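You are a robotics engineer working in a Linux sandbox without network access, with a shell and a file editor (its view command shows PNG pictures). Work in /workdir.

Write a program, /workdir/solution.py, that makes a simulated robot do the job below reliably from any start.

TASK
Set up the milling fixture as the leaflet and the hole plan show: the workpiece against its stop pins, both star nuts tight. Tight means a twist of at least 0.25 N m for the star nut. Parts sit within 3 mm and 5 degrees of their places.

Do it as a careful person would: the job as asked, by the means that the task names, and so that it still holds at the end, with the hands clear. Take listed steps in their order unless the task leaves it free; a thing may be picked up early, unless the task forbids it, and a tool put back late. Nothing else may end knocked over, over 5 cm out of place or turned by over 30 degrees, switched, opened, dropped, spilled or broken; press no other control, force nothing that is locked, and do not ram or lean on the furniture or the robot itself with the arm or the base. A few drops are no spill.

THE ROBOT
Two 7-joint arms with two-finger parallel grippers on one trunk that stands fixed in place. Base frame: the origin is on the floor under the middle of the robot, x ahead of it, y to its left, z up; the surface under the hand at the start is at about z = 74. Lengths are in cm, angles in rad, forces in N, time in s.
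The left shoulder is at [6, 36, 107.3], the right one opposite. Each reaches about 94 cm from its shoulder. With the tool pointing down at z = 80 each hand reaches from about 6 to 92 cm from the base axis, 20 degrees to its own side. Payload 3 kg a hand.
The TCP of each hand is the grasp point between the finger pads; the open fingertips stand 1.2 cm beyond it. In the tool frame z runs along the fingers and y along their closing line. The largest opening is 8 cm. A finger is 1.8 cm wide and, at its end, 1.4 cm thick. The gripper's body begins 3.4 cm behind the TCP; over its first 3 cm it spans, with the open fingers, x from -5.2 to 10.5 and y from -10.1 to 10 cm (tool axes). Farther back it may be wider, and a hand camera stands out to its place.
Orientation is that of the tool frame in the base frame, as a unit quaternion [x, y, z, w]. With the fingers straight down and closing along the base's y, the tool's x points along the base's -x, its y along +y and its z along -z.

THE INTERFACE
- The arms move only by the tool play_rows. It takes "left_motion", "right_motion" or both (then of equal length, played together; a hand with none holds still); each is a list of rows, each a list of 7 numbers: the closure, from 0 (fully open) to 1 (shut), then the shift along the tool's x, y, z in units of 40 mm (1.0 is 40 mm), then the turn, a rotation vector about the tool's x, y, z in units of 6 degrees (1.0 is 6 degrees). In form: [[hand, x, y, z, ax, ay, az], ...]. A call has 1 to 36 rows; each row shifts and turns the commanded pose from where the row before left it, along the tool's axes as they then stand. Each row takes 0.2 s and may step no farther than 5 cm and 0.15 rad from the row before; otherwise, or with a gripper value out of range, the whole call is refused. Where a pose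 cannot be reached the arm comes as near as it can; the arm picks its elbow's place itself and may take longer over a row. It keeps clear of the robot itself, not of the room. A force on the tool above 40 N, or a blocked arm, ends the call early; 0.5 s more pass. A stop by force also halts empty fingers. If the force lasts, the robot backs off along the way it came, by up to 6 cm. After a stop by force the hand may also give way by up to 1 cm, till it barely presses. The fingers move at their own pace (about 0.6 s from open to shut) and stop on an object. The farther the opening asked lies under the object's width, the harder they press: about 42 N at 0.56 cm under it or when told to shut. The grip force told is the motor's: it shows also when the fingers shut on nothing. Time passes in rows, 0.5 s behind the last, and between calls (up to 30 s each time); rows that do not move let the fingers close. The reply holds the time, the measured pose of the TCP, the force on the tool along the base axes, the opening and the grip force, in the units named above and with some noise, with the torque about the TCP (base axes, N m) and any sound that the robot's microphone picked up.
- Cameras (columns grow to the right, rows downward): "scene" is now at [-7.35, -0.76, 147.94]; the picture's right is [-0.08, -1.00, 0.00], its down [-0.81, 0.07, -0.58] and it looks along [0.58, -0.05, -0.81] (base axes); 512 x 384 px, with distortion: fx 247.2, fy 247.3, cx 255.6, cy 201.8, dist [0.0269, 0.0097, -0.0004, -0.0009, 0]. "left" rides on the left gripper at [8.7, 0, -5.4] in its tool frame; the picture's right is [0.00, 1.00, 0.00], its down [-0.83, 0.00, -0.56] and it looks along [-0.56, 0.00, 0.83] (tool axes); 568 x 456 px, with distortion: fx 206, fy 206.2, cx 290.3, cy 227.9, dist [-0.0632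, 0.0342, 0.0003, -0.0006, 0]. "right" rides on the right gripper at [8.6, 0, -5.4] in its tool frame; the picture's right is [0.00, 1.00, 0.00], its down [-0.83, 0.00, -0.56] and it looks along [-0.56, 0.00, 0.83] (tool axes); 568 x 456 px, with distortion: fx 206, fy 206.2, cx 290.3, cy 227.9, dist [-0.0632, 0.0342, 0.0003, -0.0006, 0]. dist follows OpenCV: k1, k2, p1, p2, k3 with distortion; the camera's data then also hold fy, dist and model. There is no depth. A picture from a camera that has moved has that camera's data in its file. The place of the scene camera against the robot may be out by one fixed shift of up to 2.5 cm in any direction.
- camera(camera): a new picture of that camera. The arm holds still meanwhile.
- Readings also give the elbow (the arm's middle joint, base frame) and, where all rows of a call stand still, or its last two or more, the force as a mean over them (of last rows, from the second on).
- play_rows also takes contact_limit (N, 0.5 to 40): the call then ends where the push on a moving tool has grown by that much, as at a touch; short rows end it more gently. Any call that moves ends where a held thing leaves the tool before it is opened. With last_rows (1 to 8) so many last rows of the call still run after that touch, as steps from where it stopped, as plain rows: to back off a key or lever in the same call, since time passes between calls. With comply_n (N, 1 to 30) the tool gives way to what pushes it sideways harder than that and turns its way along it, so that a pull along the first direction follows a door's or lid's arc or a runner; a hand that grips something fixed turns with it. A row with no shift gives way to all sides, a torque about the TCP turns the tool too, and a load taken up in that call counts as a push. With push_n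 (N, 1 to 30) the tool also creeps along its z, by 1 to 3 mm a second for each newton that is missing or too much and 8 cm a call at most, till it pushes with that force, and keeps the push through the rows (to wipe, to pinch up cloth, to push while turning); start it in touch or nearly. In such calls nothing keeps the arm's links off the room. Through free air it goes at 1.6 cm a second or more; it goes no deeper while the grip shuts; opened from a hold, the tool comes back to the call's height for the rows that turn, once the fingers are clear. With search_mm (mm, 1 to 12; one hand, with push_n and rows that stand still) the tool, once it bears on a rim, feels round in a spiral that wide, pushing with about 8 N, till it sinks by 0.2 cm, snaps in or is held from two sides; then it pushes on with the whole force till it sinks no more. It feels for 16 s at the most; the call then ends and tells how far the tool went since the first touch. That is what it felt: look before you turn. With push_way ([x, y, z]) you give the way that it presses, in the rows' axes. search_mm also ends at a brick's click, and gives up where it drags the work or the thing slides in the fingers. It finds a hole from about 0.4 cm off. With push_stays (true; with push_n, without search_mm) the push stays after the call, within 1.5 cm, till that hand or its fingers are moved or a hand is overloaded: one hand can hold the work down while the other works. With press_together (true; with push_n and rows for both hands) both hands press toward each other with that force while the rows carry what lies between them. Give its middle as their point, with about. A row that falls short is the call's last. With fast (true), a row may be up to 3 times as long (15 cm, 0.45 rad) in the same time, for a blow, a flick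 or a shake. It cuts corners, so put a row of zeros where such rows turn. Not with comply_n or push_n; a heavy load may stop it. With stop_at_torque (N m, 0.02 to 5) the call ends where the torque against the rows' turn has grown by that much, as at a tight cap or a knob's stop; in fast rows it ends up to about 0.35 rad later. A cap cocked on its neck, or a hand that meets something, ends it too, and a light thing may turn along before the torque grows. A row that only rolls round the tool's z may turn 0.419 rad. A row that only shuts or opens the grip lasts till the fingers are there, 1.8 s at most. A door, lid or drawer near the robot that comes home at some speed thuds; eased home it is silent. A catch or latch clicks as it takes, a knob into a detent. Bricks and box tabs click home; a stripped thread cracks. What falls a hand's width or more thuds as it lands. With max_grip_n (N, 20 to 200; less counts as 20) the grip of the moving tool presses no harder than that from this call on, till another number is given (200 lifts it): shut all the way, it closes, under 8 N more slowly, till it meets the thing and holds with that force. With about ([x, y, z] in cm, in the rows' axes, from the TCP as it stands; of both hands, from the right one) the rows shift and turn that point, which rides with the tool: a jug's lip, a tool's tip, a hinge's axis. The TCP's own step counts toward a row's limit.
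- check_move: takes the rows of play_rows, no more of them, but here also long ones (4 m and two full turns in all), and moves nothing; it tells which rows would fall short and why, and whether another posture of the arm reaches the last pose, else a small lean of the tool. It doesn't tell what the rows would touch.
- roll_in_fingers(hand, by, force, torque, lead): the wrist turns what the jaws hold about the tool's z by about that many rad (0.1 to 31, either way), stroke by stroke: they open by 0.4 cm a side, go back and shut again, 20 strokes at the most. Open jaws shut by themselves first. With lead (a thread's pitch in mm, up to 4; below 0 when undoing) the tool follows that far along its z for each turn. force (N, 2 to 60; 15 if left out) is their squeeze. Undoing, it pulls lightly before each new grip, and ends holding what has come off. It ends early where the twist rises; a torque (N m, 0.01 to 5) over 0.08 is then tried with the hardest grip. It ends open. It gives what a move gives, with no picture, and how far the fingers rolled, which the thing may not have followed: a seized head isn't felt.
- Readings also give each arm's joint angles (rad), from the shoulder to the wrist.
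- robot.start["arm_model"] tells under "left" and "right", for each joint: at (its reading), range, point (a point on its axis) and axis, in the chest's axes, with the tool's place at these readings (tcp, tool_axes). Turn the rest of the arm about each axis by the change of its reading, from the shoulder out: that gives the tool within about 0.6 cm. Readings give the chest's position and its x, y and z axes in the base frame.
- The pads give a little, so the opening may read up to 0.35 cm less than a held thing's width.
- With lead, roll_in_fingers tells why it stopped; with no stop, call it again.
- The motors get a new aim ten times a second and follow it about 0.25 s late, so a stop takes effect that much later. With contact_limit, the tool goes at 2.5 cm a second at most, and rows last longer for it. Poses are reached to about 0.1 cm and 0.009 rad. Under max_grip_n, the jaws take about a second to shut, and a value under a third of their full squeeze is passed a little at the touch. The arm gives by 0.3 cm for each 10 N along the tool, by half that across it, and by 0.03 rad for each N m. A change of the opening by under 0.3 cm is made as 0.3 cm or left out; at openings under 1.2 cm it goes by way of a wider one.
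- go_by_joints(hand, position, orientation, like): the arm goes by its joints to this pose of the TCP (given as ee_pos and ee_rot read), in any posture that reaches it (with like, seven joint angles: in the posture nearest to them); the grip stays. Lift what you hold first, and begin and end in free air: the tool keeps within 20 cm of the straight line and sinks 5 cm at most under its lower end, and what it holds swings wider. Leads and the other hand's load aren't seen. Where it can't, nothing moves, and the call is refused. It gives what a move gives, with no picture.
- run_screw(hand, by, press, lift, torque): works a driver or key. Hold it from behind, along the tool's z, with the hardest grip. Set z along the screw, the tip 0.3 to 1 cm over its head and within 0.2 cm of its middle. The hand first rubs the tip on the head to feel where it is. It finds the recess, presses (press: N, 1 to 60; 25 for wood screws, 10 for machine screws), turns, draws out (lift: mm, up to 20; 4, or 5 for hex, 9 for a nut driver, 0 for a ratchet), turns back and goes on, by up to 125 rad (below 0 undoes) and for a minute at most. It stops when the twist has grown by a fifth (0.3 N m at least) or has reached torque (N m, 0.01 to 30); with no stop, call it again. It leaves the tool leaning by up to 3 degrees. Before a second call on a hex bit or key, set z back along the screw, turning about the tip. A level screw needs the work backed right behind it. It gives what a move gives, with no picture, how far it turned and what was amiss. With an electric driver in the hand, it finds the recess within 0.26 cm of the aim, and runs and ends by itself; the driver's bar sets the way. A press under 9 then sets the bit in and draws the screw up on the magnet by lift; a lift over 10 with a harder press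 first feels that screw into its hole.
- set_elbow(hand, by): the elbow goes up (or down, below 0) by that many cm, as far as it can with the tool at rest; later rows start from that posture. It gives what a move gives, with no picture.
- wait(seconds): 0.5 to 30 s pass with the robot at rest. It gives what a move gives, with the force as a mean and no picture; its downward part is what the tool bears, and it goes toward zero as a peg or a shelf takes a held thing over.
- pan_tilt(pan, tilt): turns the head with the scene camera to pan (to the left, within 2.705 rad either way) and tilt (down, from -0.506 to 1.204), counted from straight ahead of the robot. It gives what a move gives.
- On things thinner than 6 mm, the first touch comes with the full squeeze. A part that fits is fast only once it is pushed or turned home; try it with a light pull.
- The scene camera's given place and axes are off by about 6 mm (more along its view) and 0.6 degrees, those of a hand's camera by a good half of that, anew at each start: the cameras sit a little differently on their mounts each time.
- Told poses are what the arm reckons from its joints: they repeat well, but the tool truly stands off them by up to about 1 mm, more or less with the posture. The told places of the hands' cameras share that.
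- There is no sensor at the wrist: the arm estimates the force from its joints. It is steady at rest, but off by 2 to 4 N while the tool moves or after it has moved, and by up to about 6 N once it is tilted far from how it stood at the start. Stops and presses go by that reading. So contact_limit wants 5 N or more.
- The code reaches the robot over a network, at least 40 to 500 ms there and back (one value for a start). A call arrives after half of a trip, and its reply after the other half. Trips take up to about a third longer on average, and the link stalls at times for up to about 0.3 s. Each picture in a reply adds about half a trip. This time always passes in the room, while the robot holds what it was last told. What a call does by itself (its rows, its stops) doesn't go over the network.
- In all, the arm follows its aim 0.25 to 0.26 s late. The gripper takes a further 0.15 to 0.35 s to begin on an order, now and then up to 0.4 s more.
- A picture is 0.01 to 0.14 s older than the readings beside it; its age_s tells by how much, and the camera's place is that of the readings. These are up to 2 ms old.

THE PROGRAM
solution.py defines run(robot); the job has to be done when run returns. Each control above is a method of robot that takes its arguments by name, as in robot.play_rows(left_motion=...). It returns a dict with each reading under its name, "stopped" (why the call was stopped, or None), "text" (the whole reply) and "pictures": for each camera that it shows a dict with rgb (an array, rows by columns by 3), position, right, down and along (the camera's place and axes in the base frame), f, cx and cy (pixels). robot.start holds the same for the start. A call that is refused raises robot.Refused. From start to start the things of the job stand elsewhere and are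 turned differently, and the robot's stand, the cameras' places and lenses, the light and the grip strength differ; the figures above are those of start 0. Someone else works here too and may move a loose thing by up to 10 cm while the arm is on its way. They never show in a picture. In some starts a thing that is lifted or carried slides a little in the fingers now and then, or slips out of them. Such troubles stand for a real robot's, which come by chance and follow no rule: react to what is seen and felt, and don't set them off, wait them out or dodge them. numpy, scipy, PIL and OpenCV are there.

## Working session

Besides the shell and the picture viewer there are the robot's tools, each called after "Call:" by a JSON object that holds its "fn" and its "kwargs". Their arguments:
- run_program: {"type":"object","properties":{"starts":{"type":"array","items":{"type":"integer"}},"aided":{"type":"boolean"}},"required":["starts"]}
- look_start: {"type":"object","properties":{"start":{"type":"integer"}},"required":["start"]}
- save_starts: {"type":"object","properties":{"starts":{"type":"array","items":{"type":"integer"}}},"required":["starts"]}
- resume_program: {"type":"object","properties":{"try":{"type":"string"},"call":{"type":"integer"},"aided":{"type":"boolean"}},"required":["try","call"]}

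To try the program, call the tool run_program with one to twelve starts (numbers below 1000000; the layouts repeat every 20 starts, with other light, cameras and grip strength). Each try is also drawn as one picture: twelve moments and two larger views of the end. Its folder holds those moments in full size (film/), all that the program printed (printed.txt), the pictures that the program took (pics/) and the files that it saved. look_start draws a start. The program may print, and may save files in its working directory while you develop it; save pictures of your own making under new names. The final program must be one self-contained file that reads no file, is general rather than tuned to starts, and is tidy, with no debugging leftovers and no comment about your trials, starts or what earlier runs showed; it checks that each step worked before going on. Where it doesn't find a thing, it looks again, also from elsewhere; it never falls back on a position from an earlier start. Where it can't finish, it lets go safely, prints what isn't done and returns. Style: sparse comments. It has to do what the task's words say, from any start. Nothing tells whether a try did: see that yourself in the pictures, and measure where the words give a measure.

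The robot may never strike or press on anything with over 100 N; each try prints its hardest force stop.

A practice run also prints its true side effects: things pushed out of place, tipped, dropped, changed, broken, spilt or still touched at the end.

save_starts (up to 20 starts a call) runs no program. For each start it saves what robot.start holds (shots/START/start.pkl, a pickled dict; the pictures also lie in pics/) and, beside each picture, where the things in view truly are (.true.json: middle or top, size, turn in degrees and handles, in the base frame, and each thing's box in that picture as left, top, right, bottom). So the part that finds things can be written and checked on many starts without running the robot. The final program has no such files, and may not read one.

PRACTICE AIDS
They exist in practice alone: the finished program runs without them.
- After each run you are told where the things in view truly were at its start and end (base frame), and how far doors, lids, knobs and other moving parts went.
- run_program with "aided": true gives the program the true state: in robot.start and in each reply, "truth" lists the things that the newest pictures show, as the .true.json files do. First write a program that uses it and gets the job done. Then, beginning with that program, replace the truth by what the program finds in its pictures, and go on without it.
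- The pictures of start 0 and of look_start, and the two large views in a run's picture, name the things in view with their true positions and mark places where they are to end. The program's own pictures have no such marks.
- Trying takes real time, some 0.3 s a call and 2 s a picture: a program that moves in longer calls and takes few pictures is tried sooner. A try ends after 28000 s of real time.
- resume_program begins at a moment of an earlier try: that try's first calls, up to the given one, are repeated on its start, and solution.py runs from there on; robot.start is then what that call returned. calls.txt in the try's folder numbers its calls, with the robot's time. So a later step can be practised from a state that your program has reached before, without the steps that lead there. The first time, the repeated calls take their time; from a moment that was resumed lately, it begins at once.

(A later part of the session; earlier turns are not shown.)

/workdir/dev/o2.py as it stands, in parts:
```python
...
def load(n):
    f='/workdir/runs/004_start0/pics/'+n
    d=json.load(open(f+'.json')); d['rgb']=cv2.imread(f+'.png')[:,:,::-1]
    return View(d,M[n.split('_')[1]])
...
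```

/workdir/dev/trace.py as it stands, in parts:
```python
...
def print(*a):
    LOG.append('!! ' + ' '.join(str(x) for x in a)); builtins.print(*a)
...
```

Call:
{"fn": "run_program", "kwargs": {"starts": [72,73,74,75,76,77,78,79,81,85,86,91], "aided": true}}

```text
start 72: the program ran to its end; ended at 1253 s after 576 calls; force stops 0; side effects: none; picture: runs/018_start72/film.png
truly, at the start (base frame, cm): rest pad middle [64.3, 23.4, 75.3], turned -113.0 degrees; rest pad middle [43.4, 37.7, 75.3], turned 86.0 degrees; rest pad middle [62.8, 19.3, 75.3], turned 43.0 degrees; stop pin middle [41.6, 31.0, 75.9], turned 172.0 degrees; stop pin middle [57.4, 30.1, 76.4], turned 174.0 degrees; stop pin middle [55.2, 19.8, 75.9], turned 138.0 degrees; heel post middle [41.1, 9.9, 76.3], turned -108.0 degrees; heel post middle [43.8, 42.3, 76.3], turned 123.0 degrees; datum ball middle [67.1, 44.0, 76.5], turned -159.0 degrees; tool setter middle [64.5, 37.1, 76.7], turned 25.0 degrees; aluminium workpiece middle [41.2, -37.9, 75.7], turned 83.0 degrees; strap clamp middle [40.5, -13.4, 74.6], turned 61.0 degrees; thick washer middle [66.9, -35.2, 74.4], turned -96.0 degrees; strap clamp middle [54.2, -26.7, 74.6], turned 115.0 degrees; thick washer middle [39.1, -5.3, 74.4], turned -95.0 degrees; star nut middle [53.0, -45.9, 75.1], turned 133.0 degrees
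truly, at the end (base frame, cm): rest pad middle [52.5, 0.0, 76.0], turned -98.0 degrees; rest pad middle [55.5, -6.0, 76.0], turned -139.0 degrees; stop pin middle [58.5, -6.0, 76.7], turned 142.0 degrees; stop pin middle [52.5, 9.1, 76.6], turned -117.0 degrees; stop pin middle [58.5, 6.0, 76.6], turned 171.0 degrees; heel post middle [55.5, 12.0, 77.0], turned -108.0 degrees; heel post middle [55.5, -12.0, 77.0], turned 102.0 degrees; datum ball middle [61.5, 12.0, 77.2], turned 50.0 degrees; tool setter middle [49.5, -9.0, 77.4], turned -124.0 degrees; aluminium workpiece middle [54.7, 0.1, 79.1], turned 90.0 degrees; strap clamp middle [55.6, -9.2, 79.8], turned -89.0 degrees; thick washer middle [55.5, -9.0, 80.8], turned -91.0 degrees; strap clamp middle [55.4, 9.4, 79.8], turned 90.0 degrees; thick washer middle [55.5, 9.0, 80.8], turned -95.0 degrees; star nut middle [55.5, 9.0, 82.3], turned 165.0 degrees; star nut middle [55.5, -9.0, 82.3], turned -97.0 degrees
DROP rest pad [57.79 10.29 83.53]
the rest pad slipped out; trying again
DROP stop pin [52.53 8.91 82.09]
the stop pin slipped out; trying again
the stop pin is not seen in its place; trying again
DROP heel post [46.28 30.76 79.11]
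the heel post slipped out; trying again
DROP strap clamp [50.47 -10.73 82.69]
the strap clamp slipped out; trying again
DROP star nut [54.92 -35.55 81.12]
the star nut slipped out; trying again

start 73: the program ran to its end; ended at 2659 s after 1005 calls; force stops 2, the hardest at 50 N; side effects: fx plate was pushed out of place; picture: runs/018_start73/film.png
truly, at the start (base frame, cm): rest pad middle [58.2, 24.9, 75.3], turned -3.0 degrees; rest pad middle [32.5, 50.5, 75.3], turned -99.0 degrees; rest pad middle [32.1, 3.9, 75.3], turned 109.0 degrees; stop pin middle [36.1, 39.4, 75.9], turned 36.0 degrees; stop pin middle [37.8, 21.8, 75.9], turned -3.0 degrees; stop pin middle [60.0, 36.1, 75.9], turned 178.0 degrees; heel post middle [57.1, 45.3, 76.3], turned 47.0 degrees; heel post middle [38.8, 48.4, 76.3], turned 84.0 degrees; datum ball middle [52.3, 52.2, 76.5], turned -39.0 degrees; tool setter middle [60.9, 29.3, 76.7], turned 140.0 degrees; aluminium workpiece middle [34.8, -20.0, 75.7], turned -91.0 degrees; strap clamp middle [54.1, -19.0, 74.6], turned -1.0 degrees; thick washer middle [35.1, -5.2, 74.4], turned -76.0 degrees; strap clamp middle [43.9, -23.3, 74.6], turned 166.0 degrees; thick washer middle [40.1, -31.7, 74.4], turned -149.0 degrees; star nut middle [53.5, -31.7, 75.1], turned 84.0 degrees
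truly, at the end (base frame, cm): rest pad middle [45.2, -10.9, 76.0], turned 12.0 degrees; rest pad middle [48.4, -16.8, 76.0], turned 61.0 degrees; stop pin middle [51.5, -16.7, 76.6], turned 65.0 degrees; stop pin middle [44.9, -1.9, 76.6], turned -107.0 degrees; stop pin middle [51.0, -4.7, 76.6], turned -62.0 degrees; heel post middle [47.8, 1.2, 77.0], turned -43.0 degrees; heel post middle [48.6, -22.8, 77.0], turned 83.0 degrees; datum ball middle [53.8, 1.4, 77.2], turned 66.0 degrees; tool setter middle [42.6, -20.0, 77.4], turned -10.0 degrees; aluminium workpiece middle [47.4, -10.8, 79.1], turned -88.0 degrees; strap clamp middle [47.9, -1.5, 79.8], turned 92.0 degrees; thick washer middle [47.9, -1.8, 80.8], turned -47.0 degrees; strap clamp middle [48.6, -20.1, 79.8], turned -89.0 degrees; thick washer middle [48.5, -19.7, 80.8], turned -154.0 degrees; star nut middle [47.9, -1.8, 82.3], turned -27.0 degrees; star nut middle [48.5, -19.8, 82.3], turned -83.0 degrees
PLATE PULLED [-1.07 -2.18 6.00]
the rest pad slipped out; trying again
the rest pad is not seen in its place; trying again
the rest pad is not where it was; trying again
DROP rest pad [44.41 -19.12 83.70]
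the rest pad slipped out; trying again
the rest pad is not where it was; trying again
DROP rest pad [48.26 -16.74 82.03]
the rest pad slipped out; trying again
DROP stop pin [52.84 4.15 78.72]
the stop pin slipped out; trying again
DROP stop pin [40.59 25.66 78.31]
the stop pin slipped out; trying again
DROP strap clamp [47.02 -11.88 83.68]
the strap clamp slipped out; trying again
DROP strap clamp [50.20 -12.20 83.54]
the strap clamp slipped out; trying again
DROP strap clamp [47.77 -1.78 84.70]
the strap clamp slipped out; trying again

start 74: the program ran to its end; ended at 1303 s after 531 calls; force stops 0; side effects: fx pad1 is still touched; picture: runs/018_start74/film.png
truly, at the start (base frame, cm): rest pad middle [77.6, 12.8, 75.3], turned 175.0 degrees; rest pad middle [79.7, 35.8, 75.3], turned -95.0 degrees; rest pad middle [56.7, -9.7, 75.3], turned -97.0 degrees; stop pin middle [65.7, 21.8, 76.4], turned -90.0 degrees; stop pin middle [65.7, 12.2, 76.4], turned -90.0 degrees; stop pin middle [76.0, 19.1, 75.9], turned 108.0 degrees; heel post middle [53.0, 28.3, 76.3], turned -60.0 degrees; heel post middle [53.5, 11.4, 76.3], turned 82.0 degrees; datum ball middle [76.4, 6.4, 76.5], turned -21.0 degrees; tool setter middle [57.4, 22.0, 76.7], turned 161.0 degrees; aluminium workpiece middle [62.4, -50.1, 75.7], turned -97.0 degrees; strap clamp middle [61.4, -37.7, 74.6], turned -4.0 degrees; thick washer middle [55.2, -55.2, 74.4], turned 129.0 degrees; strap clamp middle [80.4, -57.3, 74.6], turned 80.0 degrees; thick washer middle [80.0, -46.8, 74.4], turned 22.0 degrees; star nut middle [72.9, -48.1, 75.1], turned -11.0 degrees
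truly, at the end (base frame, cm): rest pad middle [29.8, 64.0, 97.3], turned -179.0 degrees; rest pad middle [70.5, -9.0, 76.0], turned 40.0 degrees; rest pad middle [67.5, -15.0, 76.0], turned 79.0 degrees; stop pin middle [65.7, 21.8, 76.4], turned -90.0 degrees; stop pin middle [65.7, 12.2, 76.4], turned -90.0 degrees; stop pin middle [76.0, 19.1, 75.9], turned 108.0 degrees; heel post middle [53.0, 28.3, 76.3], turned -60.0 degrees; heel post middle [53.5, 11.4, 76.3], turned 82.0 degrees; datum ball middle [76.4, 6.4, 76.5], turned -21.0 degrees; tool setter middle [57.4, 22.0, 76.7], turned 161.0 degrees; aluminium workpiece middle [62.4, -50.1, 75.7], turned -97.0 degrees; strap clamp middle [61.4, -37.7, 74.6], turned -4.0 degrees; thick washer middle [55.2, -55.2, 74.4], turned 129.0 degrees; strap clamp middle [80.4, -57.3, 74.6], turned 80.0 degrees; thick washer middle [80.0, -46.8, 74.4], turned 22.0 degrees; star nut middle [72.9, -48.1, 75.1], turned -11.0 degrees
DROP rest pad [70.50 -8.97 83.47]
the rest pad slipped out; trying again
DROP rest pad [67.64 -7.84 81.43]
the rest pad slipped out; trying again
DROP rest pad [66.40 -8.94 85.09]
the rest pad slipped out; trying again
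DROP rest pad [65.08 -2.55 84.94]
the rest pad slipped out; trying again
the rest pad is not where it was; trying again
DROP rest pad [66.61 -1.51 83.34]
the rest pad slipped out; trying again
the rest pad is not where it was; trying again
the plate's holes are not seen in their places; trying again
the plate's holes are not seen in their places; trying again
the plate's holes are not seen in their places; trying again
the plate's holes are not seen in their places; trying again
there was no open place for the rest pad; trying again
DROP rest pad [66.37 -11.19 80.81]
the rest pad slipped out; trying again
DROP rest pad [57.95 15.67 81.73]
the rest pad slipped out; trying again
the plate's holes are not seen in their places; trying again
the plate's holes are not seen in their places; trying again
the plate's holes are not seen in their places; trying again
the plate's holes are not seen in their places; trying again
the plate's holes are not seen in their places; trying again
the plate's holes are not seen in their places; trying again
the plate's holes are not seen in their places; trying again
the plate's holes are not seen in their places; trying again
the plate's holes are not seen in their places; trying again
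the plate's holes are not seen in their places; trying again
the plate's holes are not seen in their places; trying again
the plate's holes are not seen in their places; trying again
the plate's holes are not seen in their places; trying again
Stopped: the rest pad could not be put in. Not done: rest pad C7, stop pin B2, stop pin D3, stop pin D7, workpiece C5, heel post C1, heel post C9, strap clamp C2, strap clamp C8, washer C2, washer C8, star nut C2, star nut C8, tool setter A8, datum ball E1

start 75: the program ran to its end; ended at 1805 s after 893 calls; force stops 0; side effects: none; picture: runs/018_start75/film.png
truly, at the start (base frame, cm): rest pad middle [43.8, 16.8, 75.3], turned -23.0 degrees; rest pad middle [43.7, 27.5, 75.3], turned 111.0 degrees; rest pad middle [36.4, 28.1, 75.3], turned -50.0 degrees; stop pin middle [35.9, 32.1, 75.9], turned 88.0 degrees; stop pin middle [50.7, 27.2, 76.4], turned -90.0 degrees; stop pin middle [62.5, 34.8, 75.9], turned -131.0 degrees; heel post middle [36.8, 12.4, 76.3], turned -55.0 degrees; heel post middle [66.0, 25.3, 76.3], turned 63.0 degrees; datum ball middle [42.2, 32.9, 76.5], turned -11.0 degrees; tool setter middle [61.0, 23.3, 76.7], turned 103.0 degrees; aluminium workpiece middle [40.2, -31.4, 75.7], turned -90.0 degrees; strap clamp middle [51.6, -37.5, 74.6], turned 0.0 degrees; thick washer middle [67.8, -33.0, 74.4], turned -62.0 degrees; strap clamp middle [50.5, -47.8, 74.6], turned 111.0 degrees; thick washer middle [52.0, -22.5, 74.4], turned 113.0 degrees; star nut middle [64.2, -24.0, 75.1], turned 9.0 degrees
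truly, at the end (base frame, cm): rest pad middle [55.5, -6.0, 76.0], turned -90.0 degrees; rest pad middle [52.5, 0.0, 76.0], turned -64.0 degrees; stop pin middle [52.5, 9.1, 76.6], turned -135.0 degrees; stop pin middle [58.5, 6.0, 76.6], turned 63.0 degrees; stop pin middle [58.5, -6.0, 76.7], turned -135.0 degrees; heel post middle [55.5, 12.0, 77.0], turned -56.0 degrees; heel post middle [55.5, -12.0, 77.0], turned -29.0 degrees; datum ball middle [61.5, 12.0, 77.2], turned 19.0 degrees; tool setter middle [49.5, -9.0, 77.4], turned -48.0 degrees; aluminium workpiece middle [54.7, 0.1, 79.1], turned -90.0 degrees; strap clamp middle [55.6, -9.3, 79.8], turned -90.0 degrees; thick washer middle [55.5, 9.1, 80.8], turned -160.0 degrees; strap clamp middle [55.5, 9.4, 79.8], turned 90.0 degrees; thick washer middle [55.4, -9.0, 80.8], turned 112.0 degrees; star nut middle [55.5, 9.0, 82.3], turned 40.0 degrees; star nut middle [55.5, -9.0, 82.3], turned 134.0 degrees
DROP rest pad [48.17 13.75 78.36]
the rest pad slipped out; trying again
the stop pin slipped out; trying again
the stop pin slipped out; trying again
DROP stop pin [58.71 6.06 79.56]
the stop pin slipped out; trying again
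DROP stop pin [49.47 13.53 81.68]
the stop pin slipped out; trying again
DROP stop pin [51.29 0.72 85.57]
the stop pin slipped out; trying again
DROP stop pin [37.77 -7.93 79.02]
the stop pin slipped out; trying again
DROP heel post [59.44 1.36 82.10]
the heel post slipped out; trying again
DROP washer [58.83 -2.14 83.36]
the washer slipped out; trying again

start 76: the program ran to its end; ended at 2099 s after 874 calls; force stops 0; side effects: none; picture: runs/018_start76/film.png
truly, at the start (base frame, cm): rest pad middle [40.1, 11.1, 75.3], turned -71.0 degrees; rest pad middle [36.4, 15.1, 75.3], turned 130.0 degrees; rest pad middle [42.6, -19.1, 75.3], turned -113.0 degrees; stop pin middle [42.0, 22.8, 75.9], turned 65.0 degrees; stop pin middle [44.3, 14.1, 75.9], turned 98.0 degrees; stop pin middle [65.2, 26.8, 75.9], turned -87.0 degrees; heel post middle [61.3, 17.2, 76.3], turned -90.0 degrees; heel post middle [64.6, 11.4, 76.3], turned -101.0 degrees; datum ball middle [62.1, 22.2, 76.5], turned -144.0 degrees; tool setter middle [41.7, -1.7, 76.7], turned -84.0 degrees; aluminium workpiece middle [44.3, -38.4, 75.7], turned 147.0 degrees; strap clamp middle [50.1, -52.2, 74.6], turned -180.0 degrees; thick washer middle [39.1, -7.0, 74.4], turned -143.0 degrees; strap clamp middle [71.5, -62.0, 74.6], turned -33.0 degrees; thick washer middle [65.8, -29.2, 74.4], turned -134.0 degrees; star nut middle [61.9, -45.0, 75.1], turned -130.0 degrees
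truly, at the end (base frame, cm): stop pin middle [52.5, -0.9, 76.6], turned 26.0 degrees; heel post middle [55.5, 2.0, 77.0], turned -53.0 degrees; heel post middle [55.5, -22.0, 77.0], turned -171.0 degrees; datum ball middle [62.1, 22.2, 76.5], turned -144.0 degrees; aluminium workpiece middle [54.7, -10.0, 79.1], turned -90.0 degrees; strap clamp middle [55.6, -19.2, 79.8], turned -91.0 degrees; strap clamp middle [55.6, -0.7, 79.8], turned 91.0 degrees; star nut middle [55.5, -1.0, 82.3], turned -106.0 degrees; star nut middle [55.5, -19.0, 82.3], turned -44.0 degrees; fixture binder middle [94.5, -67.0, 89.9], turned -90.0 degrees; leaflet middle [83.5, -26.9, 87.3], turned -96.0 degrees
DROP stop pin [55.57 0.83 83.38]
the stop pin slipped out; trying again
DROP heel post [57.06 3.53 82.04]
the heel post slipped out; trying again
DROP heel post [56.85 5.09 81.47]
the heel post slipped out; trying again
the heel post slipped out; trying again
DROP heel post [43.49 -11.46 84.56]
the heel post slipped out; trying again
DROP heel post [46.53 -4.10 84.25]
the heel post slipped out; trying again
the heel post slipped out; trying again
the star nut slipped out; trying again
DROP star nut [58.11 -25.14 84.93]
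the star nut slipped out; trying again
the tool setter slipped out; trying again
~~~~~~~^^^^^^^^^^^^^^
  File "solution.py", line 1718, in __inst
    return _inst(self, step)
  File "solution.py", line 1612, in g
    r = f(self, *a, **k)
  File "solution.py", line 1556, in install
    self.recover(goal) if upset else self.attempt(goal)
                                     ~~~~~~~~~~~~^^^^^^
  File "solution.py", line 1544, in attempt
    self.survey(goal.shape)
    ~~~~~~~~~~~^^^^^^^^^^^^
  File "solution.py", line 1668, in __survey
    if NS[0] > 5: raise SystemError('too many surveys')
                  ^^^^^^^^^^^^^^^^^^^^^^^^^^^^^^^^^^^^^
SystemError: too many surveys

start 77: the program ran to its end; ended at 562 s after 291 calls; force stops 0; side effects: fx stop3 is still touched; picture: runs/018_start77/film.png
truly, at the start (base frame, cm): rest pad middle [66.4, 45.8, 75.3], turned 95.0 degrees; rest pad middle [65.7, 21.7, 75.3], turned -77.0 degrees; rest pad middle [43.2, 27.7, 75.3], turned 152.0 degrees; stop pin middle [45.2, 43.3, 75.9], turned -83.0 degrees; stop pin middle [45.3, 36.6, 75.9], turned -11.0 degrees; stop pin middle [66.8, 28.6, 75.9], turned -23.0 degrees; heel post middle [38.2, 8.3, 76.3], turned -160.0 degrees; heel post middle [37.1, 13.1, 76.3], turned 66.0 degrees; datum ball middle [43.3, 12.6, 76.5], turned 102.0 degrees; tool setter middle [37.9, 32.2, 76.7], turned 51.0 degrees; aluminium workpiece middle [41.4, -31.6, 75.7], turned -111.0 degrees; strap clamp middle [40.8, -7.6, 74.6], turned -37.0 degrees; thick washer middle [60.4, -44.9, 74.4], turned -86.0 degrees; strap clamp middle [60.3, -22.7, 74.6], turned 84.0 degrees; thick washer middle [59.4, -40.5, 74.4], turned -82.0 degrees; star nut middle [52.8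, -28.8, 75.1], turned -30.0 degrees
truly, at the end (base frame, cm): rest pad middle [54.8, -6.9, 76.0], turned 10.0 degrees; rest pad middle [52.1, -0.8, 76.0], turned -34.0 degrees; rest pad middle [55.4, 5.1, 76.0], turned 119.0 degrees; stop pin middle [45.2, 43.3, 75.9], turned -83.0 degrees; stop pin middle [45.3, 36.6, 75.9], turned -11.0 degrees; stop pin middle [29.5, 64.0, 96.7], turned -24.0 degrees; heel post middle [38.2, 8.3, 76.3], turned -160.0 degrees; heel post middle [37.1, 13.1, 76.3], turned 66.0 degrees; datum ball middle [43.3, 12.6, 76.5], turned 102.0 degrees; tool setter middle [37.9, 32.2, 76.7], turned 51.0 degrees; aluminium workpiece middle [41.4, -31.6, 75.7], turned -111.0 degrees; strap clamp middle [40.8, -7.6, 74.6], turned -37.0 degrees; thick washer middle [60.4, -44.9, 74.4], turned -86.0 degrees; strap clamp middle [60.3, -22.7, 74.6], turned 84.0 degrees; thick washer middle [59.4, -40.5, 74.4], turned -82.0 degrees; star nut middle [52.8, -28.8, 75.1], turned -30.0 degrees
DROP rest pad [57.38 15.70 81.04]
the rest pad slipped out; trying again
DROP rest pad [52.66 -3.23 83.56]
the rest pad slipped out; trying again
PLATE PULLED [-0.97 -2.28 5.93]
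the plate's holes are not seen in their places; trying again
the plate's holes are not seen in their places; trying again
the plate's holes are not seen in their places; trying again
the plate's holes are not seen in their places; trying again
the plate's holes are not seen in their places; trying again
the plate's holes are not seen in their places; trying again
the plate's holes are not seen in their places; trying again
the plate's holes are not seen in their places; trying again
the plate's holes are not seen in their places; trying again
the plate's holes are not seen in their places; trying again
the plate's holes are not seen in their places; trying again
the plate's holes are not seen in their places; trying again
the plate's holes are not seen in their places; trying again
the plate's holes are not seen in their places; trying again
the plate's holes are not seen in their places; trying again
the plate's holes are not seen in their places; trying again
the plate's holes are not seen in their places; trying again
the plate's holes are not seen in their places; trying again
the plate's holes are not seen in their places; trying again
the plate's holes are not seen in their places; trying again
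the plate's holes are not seen in their places; trying again
the plate's holes are not seen in their places; trying again
the plate's holes are not seen in their places; trying again
the plate's holes are not seen in their places; trying again
Stopped: the stop pin could not be put in. Not done: stop pin B2, stop pin D3, stop pin D7, workpiece C5, heel post C1, heel post C9, strap clamp C2, strap clamp C8, washer C2, washer C8, star nut C2, star nut C8, tool setter A8, datum ball E1

start 78: the program ran to its end; ended at 1764 s after 664 calls; force stops 3, the hardest at 56 N; side effects: none; picture: runs/018_start78/film.png
truly, at the start (base frame, cm): rest pad middle [50.2, 38.7, 75.3], turned -134.0 degrees; rest pad middle [66.5, 19.1, 75.3], turned -134.0 degrees; rest pad middle [44.6, 10.1, 75.3], turned -12.0 degrees; stop pin middle [45.3, 33.4, 75.9], turned 21.0 degrees; stop pin middle [49.0, 22.9, 75.9], turned -134.0 degrees; stop pin middle [67.4, 29.3, 75.9], turned -93.0 degrees; heel post middle [45.4, 5.6, 76.3], turned 161.0 degrees; heel post middle [42.6, -1.1, 76.3], turned -126.0 degrees; datum ball middle [72.6, 20.4, 76.5], turned -176.0 degrees; tool setter middle [45.1, 18.1, 76.7], turned -107.0 degrees; aluminium workpiece middle [53.9, -35.4, 75.7], turned -92.0 degrees; strap clamp middle [73.4, -20.1, 74.6], turned 93.0 degrees; thick washer middle [66.2, -40.6, 74.4], turned -73.0 degrees; strap clamp middle [64.7, -29.5, 74.6], turned 104.0 degrees; thick washer middle [46.1, -32.3, 74.4], turned -100.0 degrees; star nut middle [74.0, -37.5, 75.1], turned 122.0 degrees
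truly, at the end (base frame, cm): rest pad middle [60.3, -15.4, 76.0], turned -12.0 degrees; rest pad middle [60.7, -3.4, 76.0], turned -61.0 degrees; stop pin middle [63.8, -3.6, 76.6], turned 7.0 degrees; stop pin middle [63.3, -15.5, 76.6], turned -136.0 degrees; stop pin middle [57.9, -0.3, 76.6], turned -120.0 degrees; heel post middle [60.1, -21.4, 77.0], turned 168.0 degrees; heel post middle [61.0, 2.5, 77.0], turned -126.0 degrees; datum ball middle [67.0, 2.3, 77.2], turned -10.0 degrees; tool setter middle [54.2, -18.2, 77.4], turned -17.0 degrees; aluminium workpiece middle [58.6, -10.1, 79.1], turned -85.0 degrees; strap clamp middle [60.2, -18.7, 79.8], turned -91.0 degrees; thick washer middle [60.9, -0.5, 80.8], turned -73.0 degrees; strap clamp middle [60.8, -0.1, 79.8], turned 90.0 degrees; thick washer middle [60.3, -18.4, 80.8], turned -101.0 degrees; star nut middle [60.2, -18.4, 82.3], turned 145.0 degrees; star nut middle [60.9, -0.4, 82.3], turned -46.0 degrees
the rest pad is not where it was; trying again
DROP rest pad [60.49 -11.03 83.71]
the rest pad slipped out; trying again
DROP rest pad [58.82 -6.82 80.01]
the rest pad slipped out; trying again
PLATE PULLED [-0.42 -0.72 6.15]
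DROP strap clamp [63.01 -15.79 83.57]
the strap clamp slipped out; trying again
the strap clamp is not seen in its place; trying again

start 79: the program ran to its end; ended at 1225 s after 579 calls; force stops 0; side effects: none; picture: runs/018_start79/film.png
truly, at the start (base frame, cm): rest pad middle [33.3, -7.6, 75.3], turned -71.0 degrees; rest pad middle [27.4, -7.8, 75.3], turned 44.0 degrees; rest pad middle [30.3, 1.7, 75.3], turned 53.0 degrees; stop pin middle [37.3, 34.2, 75.9], turned -179.0 degrees; stop pin middle [41.1, 10.5, 76.4], turned -96.0 degrees; stop pin middle [55.3, 23.5, 75.9], turned -21.0 degrees; heel post middle [34.7, 16.2, 76.3], turned -148.0 degrees; heel post middle [48.5, 31.4, 76.3], turned 24.0 degrees; datum ball middle [32.0, 25.5, 76.5], turned -99.0 degrees; tool setter middle [25.8, -21.4, 76.7], turned 46.0 degrees; aluminium workpiece middle [33.7, -51.6, 75.7], turned 87.0 degrees; strap clamp middle [56.0, -54.6, 74.6], turned 18.0 degrees; thick washer middle [58.6, -15.7, 74.4], turned 23.0 degrees; thick washer middle [32.3, -24.9, 74.4], turned 84.0 degrees; star nut middle [44.6, -51.7, 75.1], turned 80.0 degrees; star nut middle [42.5, -63.8, 75.1], turned -10.0 degrees
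truly, at the end (base frame, cm): rest pad middle [42.5, -15.0, 76.0], turned -117.0 degrees; rest pad middle [45.5, -21.0, 76.0], turned 148.0 degrees; stop pin middle [48.5, -21.0, 76.6], turned -168.0 degrees; stop pin middle [42.5, -6.0, 76.6], turned -153.0 degrees; stop pin middle [48.5, -9.0, 76.6], turned -36.0 degrees; heel post middle [45.5, -3.0, 77.0], turned -148.0 degrees; heel post middle [45.5, -27.0, 77.0], turned 31.0 degrees; datum ball middle [51.5, -3.0, 77.2], turned -129.0 degrees; tool setter middle [39.5, -24.0, 77.4], turned 108.0 degrees; aluminium workpiece middle [44.7, -14.9, 79.1], turned 90.0 degrees; strap clamp middle [45.5, -5.7, 79.8], turned 90.0 degrees; thick washer middle [45.5, -6.1, 80.8], turned 23.0 degrees; strap clamp middle [45.6, -24.2, 79.8], turned -90.0 degrees; thick washer middle [45.5, -24.0, 80.8], turned 85.0 degrees; star nut middle [45.5, -6.0, 82.3], turned 102.0 degrees; star nut middle [45.5, -24.0, 82.3], turned 14.0 degrees
DROP heel post [47.63 13.78 79.35]
the heel post slipped out; trying again
the star nut is not where it was; trying again
DROP star nut [45.46 -6.07 84.78]
the star nut slipped out; trying again
DROP tool setter [30.41 -22.05 78.99]
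the tool setter slipped out; trying again
DROP tool setter [39.49 -24.07 80.65]
the tool setter slipped out; trying again

start 81: the program ran to its end; ended at 1429 s after 671 calls; force stops 1, the hardest at 40 N; side effects: none; picture: runs/018_start81/film.png
truly, at the start (base frame, cm): rest pad middle [30.8, 24.7, 75.3], turned -5.0 degrees; rest pad middle [30.4, -7.7, 75.3], turned 69.0 degrees; rest pad middle [32.4, 17.2, 75.3], turned 108.0 degrees; stop pin middle [40.7, 36.4, 75.9], turned -9.0 degrees; stop pin middle [37.6, 15.1, 76.4], turned 54.0 degrees; stop pin middle [46.3, 17.0, 76.4], turned -90.0 degrees; heel post middle [50.1, 34.4, 76.3], turned -121.0 degrees; heel post middle [35.2, 10.5, 76.3], turned 98.0 degrees; datum ball middle [25.8, -0.8, 76.5], turned -174.0 degrees; tool setter middle [52.2, 15.0, 76.7], turned -152.0 degrees; aluminium workpiece middle [35.3, -38.0, 75.7], turned -179.0 degrees; strap clamp middle [27.1, -22.6, 74.6], turned 27.0 degrees; thick washer middle [51.6, -38.3, 74.4], turned 69.0 degrees; strap clamp middle [33.3, -58.4, 74.6], turned -81.0 degrees; thick washer middle [29.5, -47.3, 74.4], turned 104.0 degrees; star nut middle [37.8, -45.9, 75.1], turned -8.0 degrees
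truly, at the end (base frame, cm): rest pad middle [42.4, -15.2, 76.0], turned -146.0 degrees; stop pin middle [48.4, -21.2, 76.7], turned 27.0 degrees; stop pin middle [42.5, -6.1, 76.7], turned -45.0 degrees; heel post middle [45.4, -27.2, 77.0], turned 149.0 degrees; heel post middle [45.5, -3.2, 77.0], turned 98.0 degrees; datum ball middle [51.5, -3.2, 77.2], turned 37.0 degrees; tool setter middle [39.4, -24.2, 77.4], turned 58.0 degrees; aluminium workpiece middle [44.6, -15.1, 79.1], turned 90.0 degrees; strap clamp middle [45.5, -5.9, 79.8], turned 90.0 degrees; thick washer middle [45.5, -6.3, 80.8], turned 71.0 degrees; strap clamp middle [45.4, -24.6, 79.8], turned -90.0 degrees; thick washer middle [45.4, -24.1, 80.8], turned 104.0 degrees; star nut middle [45.4, -24.2, 82.3], turned 30.0 degrees; star nut middle [45.5, -6.2, 82.3], turned 105.0 degrees
DROP rest pad [35.54 14.28 79.90]
the rest pad slipped out; trying again
DROP rest pad [45.62 -8.96 82.08]
the rest pad slipped out; trying again
DROP rest pad [37.66 1.25 84.48]
the rest pad slipped out; trying again
PLATE PULLED [-0.30 -0.34 5.85]
the stop pin is not where it was; trying again
the stop pin slipped out; trying again
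DROP strap clamp [39.70 -30.95 81.82]
the strap clamp slipped out; trying again
DROP strap clamp [42.74 -28.45 83.61]
the strap clamp slipped out; trying again
DROP washer [48.64 -22.13 83.58]
the washer slipped out; trying again
DROP star nut [48.94 -20.24 83.45]
the star nut slipped out; trying again

start 85: the program ran to its end; ended at 1965 s after 891 calls; force stops 0; side effects: none; picture: runs/018_start85/film.png
truly, at the start (base frame, cm): rest pad middle [36.7, 18.2, 75.3], turned -174.0 degrees; rest pad middle [34.2, 9.0, 75.3], turned 107.0 degrees; rest pad middle [59.0, 33.8, 75.3], turned 70.0 degrees; stop pin middle [46.1, 35.6, 76.4], turned -90.0 degrees; stop pin middle [32.7, 17.8, 75.9], turned -101.0 degrees; stop pin middle [67.6, 28.6, 75.9], turned -146.0 degrees; heel post middle [32.8, 1.4, 76.3], turned 177.0 degrees; heel post middle [61.0, 42.3, 76.3], turned 82.0 degrees; datum ball middle [66.4, 18.3, 76.5], turned 169.0 degrees; tool setter middle [40.5, 31.3, 76.7], turned -2.0 degrees; aluminium workpiece middle [36.1, -40.9, 75.7], turned 102.0 degrees; strap clamp middle [35.2, -24.4, 74.6], turned 58.0 degrees; thick washer middle [60.5, -33.8, 74.4], turned 60.0 degrees; strap clamp middle [46.0, -25.2, 74.6], turned 88.0 degrees; thick washer middle [36.0, -7.4, 74.4], turned -14.0 degrees; star nut middle [54.1, -24.6, 75.1], turned 165.0 degrees
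truly, at the end (base frame, cm): rest pad middle [50.5, -6.0, 76.0], turned -114.0 degrees; rest pad middle [47.5, 0.0, 76.0], turned 146.0 degrees; stop pin middle [53.5, 6.0, 76.6], turned 117.0 degrees; stop pin middle [47.5, 9.0, 76.6], turned -47.0 degrees; stop pin middle [53.5, -6.0, 76.7], turned -9.0 degrees; heel post middle [50.5, -12.0, 77.0], turned 8.0 degrees; datum ball middle [56.5, 12.0, 77.2], turned -34.0 degrees; tool setter middle [44.5, -9.0, 77.4], turned -152.0 degrees; aluminium workpiece middle [49.7, 0.1, 79.1], turned 90.0 degrees; strap clamp middle [50.6, -9.3, 79.8], turned -90.0 degrees; thick washer middle [50.5, 8.9, 80.8], turned 60.0 degrees; strap clamp middle [50.5, 9.3, 79.8], turned 89.0 degrees; thick washer middle [50.5, -9.1, 80.8], turned -14.0 degrees; star nut middle [50.5, 9.0, 82.3], turned -168.0 degrees; star nut middle [50.5, -9.0, 82.3], turned 61.0 degrees; pin stand middle [48.9, 30.8, 75.0], turned -90.0 degrees
DROP rest pad [50.55 5.87 83.48]
the rest pad slipped out; trying again
DROP stop pin [44.25 11.17 81.32]
the stop pin slipped out; trying again
the stop pin is not where it was; trying again
DROP stop pin [53.43 5.86 78.73]
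the stop pin slipped out; trying again
the stop pin is not where it was; trying again
the stop pin is not where it was; trying again
the stop pin is not where it was; trying again
the stop pin is not where it was; trying again
the stop pin is not where it was; trying again
the stop pin is not where it was; trying again
DROP strap clamp [49.12 -10.68 84.40]
the strap clamp slipped out; trying again
DROP datum ball [64.84 17.47 78.09]
the datum ball slipped out; trying again
the hand met something on its way; trying again

start 86: the program ran to its end; ended at 314 s after 162 calls; force stops 0; side effects: fx pad2 is still touched; picture: runs/018_start86/film.png
truly, at the start (base frame, cm): rest pad middle [73.1, 32.9, 75.3], turned 51.0 degrees; rest pad middle [75.4, 37.5, 75.3], turned 108.0 degrees; rest pad middle [70.6, 9.2, 75.3], turned 162.0 degrees; stop pin middle [53.1, 36.1, 75.9], turned -151.0 degrees; stop pin middle [55.1, 16.4, 75.9], turned -37.0 degrees; stop pin middle [66.3, 22.0, 76.4], turned -90.0 degrees; heel post middle [49.4, -4.1, 76.3], turned 175.0 degrees; heel post middle [49.8, 25.5, 76.3], turned -27.0 degrees; datum ball middle [47.8, 7.1, 76.5], turned -146.0 degrees; tool setter middle [48.1, 35.3, 76.7], turned 20.0 degrees; aluminium workpiece middle [51.8, -50.2, 75.7], turned 144.0 degrees; strap clamp middle [50.8, -27.3, 74.6], turned 61.0 degrees; thick washer middle [56.4, -38.1, 74.4], turned -72.0 degrees; strap clamp middle [67.2, -30.7, 74.6], turned -36.0 degrees; thick washer middle [70.3, -55.0, 74.4], turned 153.0 degrees; star nut middle [67.1, -38.5, 75.1], turned 1.0 degrees
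truly, at the end (base frame, cm): rest pad middle [65.5, -4.0, 76.0], turned -84.0 degrees; rest pad middle [30.7, 64.0, 97.9], turned -91.0 degrees; rest pad middle [62.5, -10.0, 76.0], turned -93.0 degrees; stop pin middle [53.1, 36.1, 75.9], turned -151.0 degrees; stop pin middle [55.1, 16.4, 75.9], turned -37.0 degrees; stop pin middle [66.3, 22.0, 76.4], turned -90.0 degrees; heel post middle [49.4, -4.1, 76.3], turned 175.0 degrees; heel post middle [49.8, 25.5, 76.3], turned -27.0 degrees; datum ball middle [47.8, 7.1, 76.5], turned -146.0 degrees; tool setter middle [48.1, 35.3, 76.7], turned 20.0 degrees; aluminium workpiece middle [51.8, -50.2, 75.7], turned 144.0 degrees; strap clamp middle [50.8, -27.3, 74.6], turned 61.0 degrees; thick washer middle [56.4, -38.1, 74.4], turned -72.0 degrees; strap clamp middle [67.2, -30.7, 74.6], turned -36.0 degrees; thick washer middle [70.3, -55.0, 74.4], turned 153.0 degrees; star nut middle [67.1, -38.5, 75.1], turned 1.0 degrees
DROP rest pad [65.50 0.99 83.50]
the rest pad slipped out; trying again
the plate's holes are not seen in their places; trying again
the plate's holes are not seen in their places; trying again
the plate's holes are not seen in their places; trying again
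the plate's holes are not seen in their places; trying again
the plate's holes are not seen in their places; trying again
the plate's holes are not seen in their places; trying again
the plate's holes are not seen in their places; trying again
the plate's holes are not seen in their places; trying again
the plate's holes are not seen in their places; trying again
the plate's holes are not seen in their places; trying again
the plate's holes are not seen in their places; trying again
the plate's holes are not seen in their places; trying again
the plate's holes are not seen in their places; trying again
the plate's holes are not seen in their places; trying again
the plate's holes are not seen in their places; trying again
the plate's holes are not seen in their places; trying again
the plate's holes are not seen in their places; trying again
the plate's holes are not seen in their places; trying again
the plate's holes are not seen in their places; trying again
the plate's holes are not seen in their places; trying again
the plate's holes are not seen in their places; trying again
the plate's holes are not seen in their places; trying again
the plate's holes are not seen in their places; trying again
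the plate's holes are not seen in their places; trying again
Stopped: the rest pad could not be put in. Not done: rest pad C7, stop pin B2, stop pin D3, stop pin D7, workpiece C5, heel post C1, heel post C9, strap clamp C2, strap clamp C8, washer C2, washer C8, star nut C2, star nut C8, tool setter A8, datum ball E1

start 91: the program ran to its end; ended at 956 s after 416 calls; force stops 1, the hardest at 40 N; side effects: none; picture: runs/018_start91/film.png
truly, at the start (base frame, cm): rest pad middle [58.7, 3.6, 75.3], turned 149.0 degrees; rest pad middle [31.0, 1.6, 75.3], turned 12.0 degrees; rest pad middle [58.2, 9.9, 75.3], turned 167.0 degrees; stop pin middle [36.3, 9.4, 75.9], turned -92.0 degrees; stop pin middle [45.7, 12.2, 76.4], turned -90.0 degrees; stop pin middle [51.3, 17.0, 76.4], turned -90.0 degrees; heel post middle [55.9, 19.1, 76.3], turned 129.0 degrees; heel post middle [30.7, -3.8, 76.3], turned -6.0 degrees; datum ball middle [37.9, 5.1, 76.5], turned 47.0 degrees; tool setter middle [35.5, 26.3, 76.7], turned 33.0 degrees; aluminium workpiece middle [40.8, -40.9, 75.7], turned 104.0 degrees; strap clamp middle [61.0, -39.5, 74.6], turned -78.0 degrees; thick washer middle [48.9, -33.5, 74.4], turned -111.0 degrees; strap clamp middle [35.2, -57.5, 74.6], turned 36.0 degrees; thick washer middle [33.9, -28.3, 74.4], turned 164.0 degrees; star nut middle [50.9, -43.3, 75.1], turned 120.0 degrees
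truly, at the end (base frame, cm): rest pad middle [50.0, -21.6, 76.0], turned -81.0 degrees; rest pad middle [47.2, -15.5, 76.0], turned 10.0 degrees; rest pad middle [50.4, -9.5, 76.0], turned 105.0 degrees; stop pin middle [36.3, 9.4, 75.9], turned -92.0 degrees; stop pin middle [45.7, 12.2, 76.4], turned -90.0 degrees; stop pin middle [51.3, 17.0, 76.4], turned -90.0 degrees; heel post middle [55.9, 19.1, 76.3], turned 129.0 degrees; heel post middle [30.7, -3.8, 76.3], turned -6.0 degrees; datum ball middle [37.9, 5.1, 76.5], turned 47.0 degrees; tool setter middle [35.5, 26.3, 76.7], turned 33.0 degrees; aluminium workpiece middle [40.8, -40.9, 75.7], turned 104.0 degrees; strap clamp middle [61.0, -39.5, 74.6], turned -78.0 degrees; thick washer middle [48.9, -33.5, 74.4], turned -111.0 degrees; strap clamp middle [35.2, -57.5, 74.6], turned 36.0 degrees; thick washer middle [33.9, -28.3, 74.4], turned 164.0 degrees; star nut middle [50.9, -43.3, 75.1], turned 120.0 degrees
PLATE PULLED [-0.70 -1.16 6.07]
the plate's holes are not seen in their places; trying again
the rest pad is not seen in its place; trying again
the rest pad is not where it was; trying again
the rest pad is not where it was; trying again
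the hand met something on its way; trying again
DROP rest pad [46.52 -11.17 83.37]
the rest pad slipped out; trying again
the rest pad is not seen in its place; trying again
the fingers missed the rest pad; trying again
the fingers missed the rest pad; trying again
the fingers missed the rest pad; trying again
Stopped: the rest pad could not be put in. Not done: rest pad C7, stop pin B2, stop pin D3, stop pin D7, workpiece C5, heel post C1, heel post C9, strap clamp C2, strap clamp C8, washer C2, washer C8, star nut C2, star nut C8, tool setter A8, datum ball E1
```

```bash
cd /workdir; ./lv 018_start76 '> install <tool setter' 14 | cut -c1-170; python3 - <<'E'
import pickle
S=pickle.load(open('/workdir/runs/018_start76/shots.pkl','rb'))
seen=None
for i,s in enumerate(S['shots']):
    for t in s['truth'] or []:
        if t['name']=='tool setter' and t['centre']!=seen: seen=t['centre']; print(i,s['time'],t)
E
./lv 018_start78 'DROP strap' 30 | cut -c1-190
```

```text
0 8.4 {'name': 'tool setter', 'centre': [41.7, -1.7, 76.7], 'size': [2.7, 2.7, 5.4], 'yaw': -84.0, 'tilt': 0, 'foot_top_z': [74.0, 79.4]}
117 815.4 {'name': 'tool setter', 'centre': [38.1, 0.7, 75.4], 'size': [2.7, 2.7, 5.4], 'yaw': -123.0, 'tilt': 90, 'foot_top_z': [73.5, 77.3]}
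214 1743.1 {'name': 'tool setter', 'centre': [38.1, 0.7, 75.3], 'size': [2.7, 2.7, 5.4], 'yaw': -122.0, 'tilt': 90, 'foot_top_z': [73.4, 77.2]}
215 1755.2 {'name': 'tool setter', 'centre': [22.6, 3.0, 5.9], 'size': [2.7, 2.7, 5.4], 'yaw': -161.0, 'tilt': 90, 'foot_top_z': [4.0, 7.8]}
!! DROP strap clamp [63.01 -15.79 83.57]
!! the strap clamp slipped out
 777.2 > hunt [63.02 -15.81 85.02] strap clamp
 796.3 update (#108 #109 #110 #111) (strap clamp) 
 796.3 > survey strap clamp
 883.1 update (#112 #113 #114 #115 #116 #117 #118 #119 #120 #121 #122 #123 #124 #125 #126 #127 #128 #129 #130 #131) (strap clamp) 
 883.1 > pick right <strap clamp [63.72 -19.47 76.19] t0 h100 s0.70 e0.78r> grip([0.23 0.00 1.55] c0.15 u0) <strap clamp [63.72 -19.47 76.19] t0 h100> 0.83
 923.2 track (#132) <strap clamp [63.70 -19.47 76.19] t0 h100 s0.67 e0.72r>
 930.0 track (#132 #133) <strap clamp [63.67 -19.45 76.19] t0 h100 s0.64 e0.74r>
 934.1 shut_on R(y100 l8) 2.79 <strap clamp [0.23 0.00 1.57] t172 h-180> <strap clamp [0.20 0.04 1.59] t172 h-180 s0.00 e0.71>
 934.1 > lower right <strap clamp [60.54 3.94 79.22] t0 h90> 3.00 True
 948.1 right {contact_limit:7.00} (60.59 3.65 81.96) (0.40 0.90 -0.60) w 2.79 TOUCH r11
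 952.3 right {push_n:8.00 search_mm:3.50 push_way:(0.15 -0.00 0.99)} (60.87 2.24 80.69) (4.30 -5.30 -1.10) w 2.79 stopped in row 2 (right hand): the force on the tool passed the right tool w
 952.3 lower <strap clamp [60.81 2.23 79.08] t1 h90> R(y90 l7) q (0.40 0.72 0.20 1.78 -0.04 0.60 -0.98)
 957.6 at_goal False <strap clamp [60.55 3.95 79.22] t0 h91 s0.07 e0.20> [0.00 0.01 -0.00]
!! the strap clamp is not seen in its place
 959.6 > hunt [60.65 2.76 86.77] strap clamp
 995.8 follow_plate [60.61 -9.52 76.22] -1.61
 995.8 update (#138 #139 #140 #141) (strap clamp) 
 995.8 at_goal True <strap clamp [60.89 -0.45 79.09] t1 h90 s0.70 e0.72> [-0.05 0.07 -0.13]
 995.8 > install (strap clamp C8 3.00)
 995.8 > drag <strap clamp [73.45 -20.44 73.99] t0 h93 s0.67 e0.75r>
1021.6 right {contact_limit:7.00} (74.07 -20.22 76.46) (1.90 0.40 0.30) w 0.00 TOUCH r23
1027.3 right {contact_limit:12.00} (74.06 -26.04 76.50) (2.10 0.20 1.50) w 0.08 stopped in row 17 (right hand): the force on the tool passed
1028.5 > hunt [73.92 -25.95 80.31] strap clamp
1046.2 update (#146 #147 #148 #149) (strap clamp) 
1046.2 > drag <strap clamp [73.75 -24.36 73.99] t0 h93 s0.73 e0.79r>
1066.1 right {contact_limit:7.00} (73.87 -24.40 76.45) (1.40 0.10 1.60) w 0.00 TOUCH r23
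1068.9 right {contact_limit:12.00} (73.87 -24.48 76.46) (0.90 -0.40 4.90) w 0.00 TOUCH r3
1070.2 > hunt [73.79 -24.43 80.16] strap clamp
```

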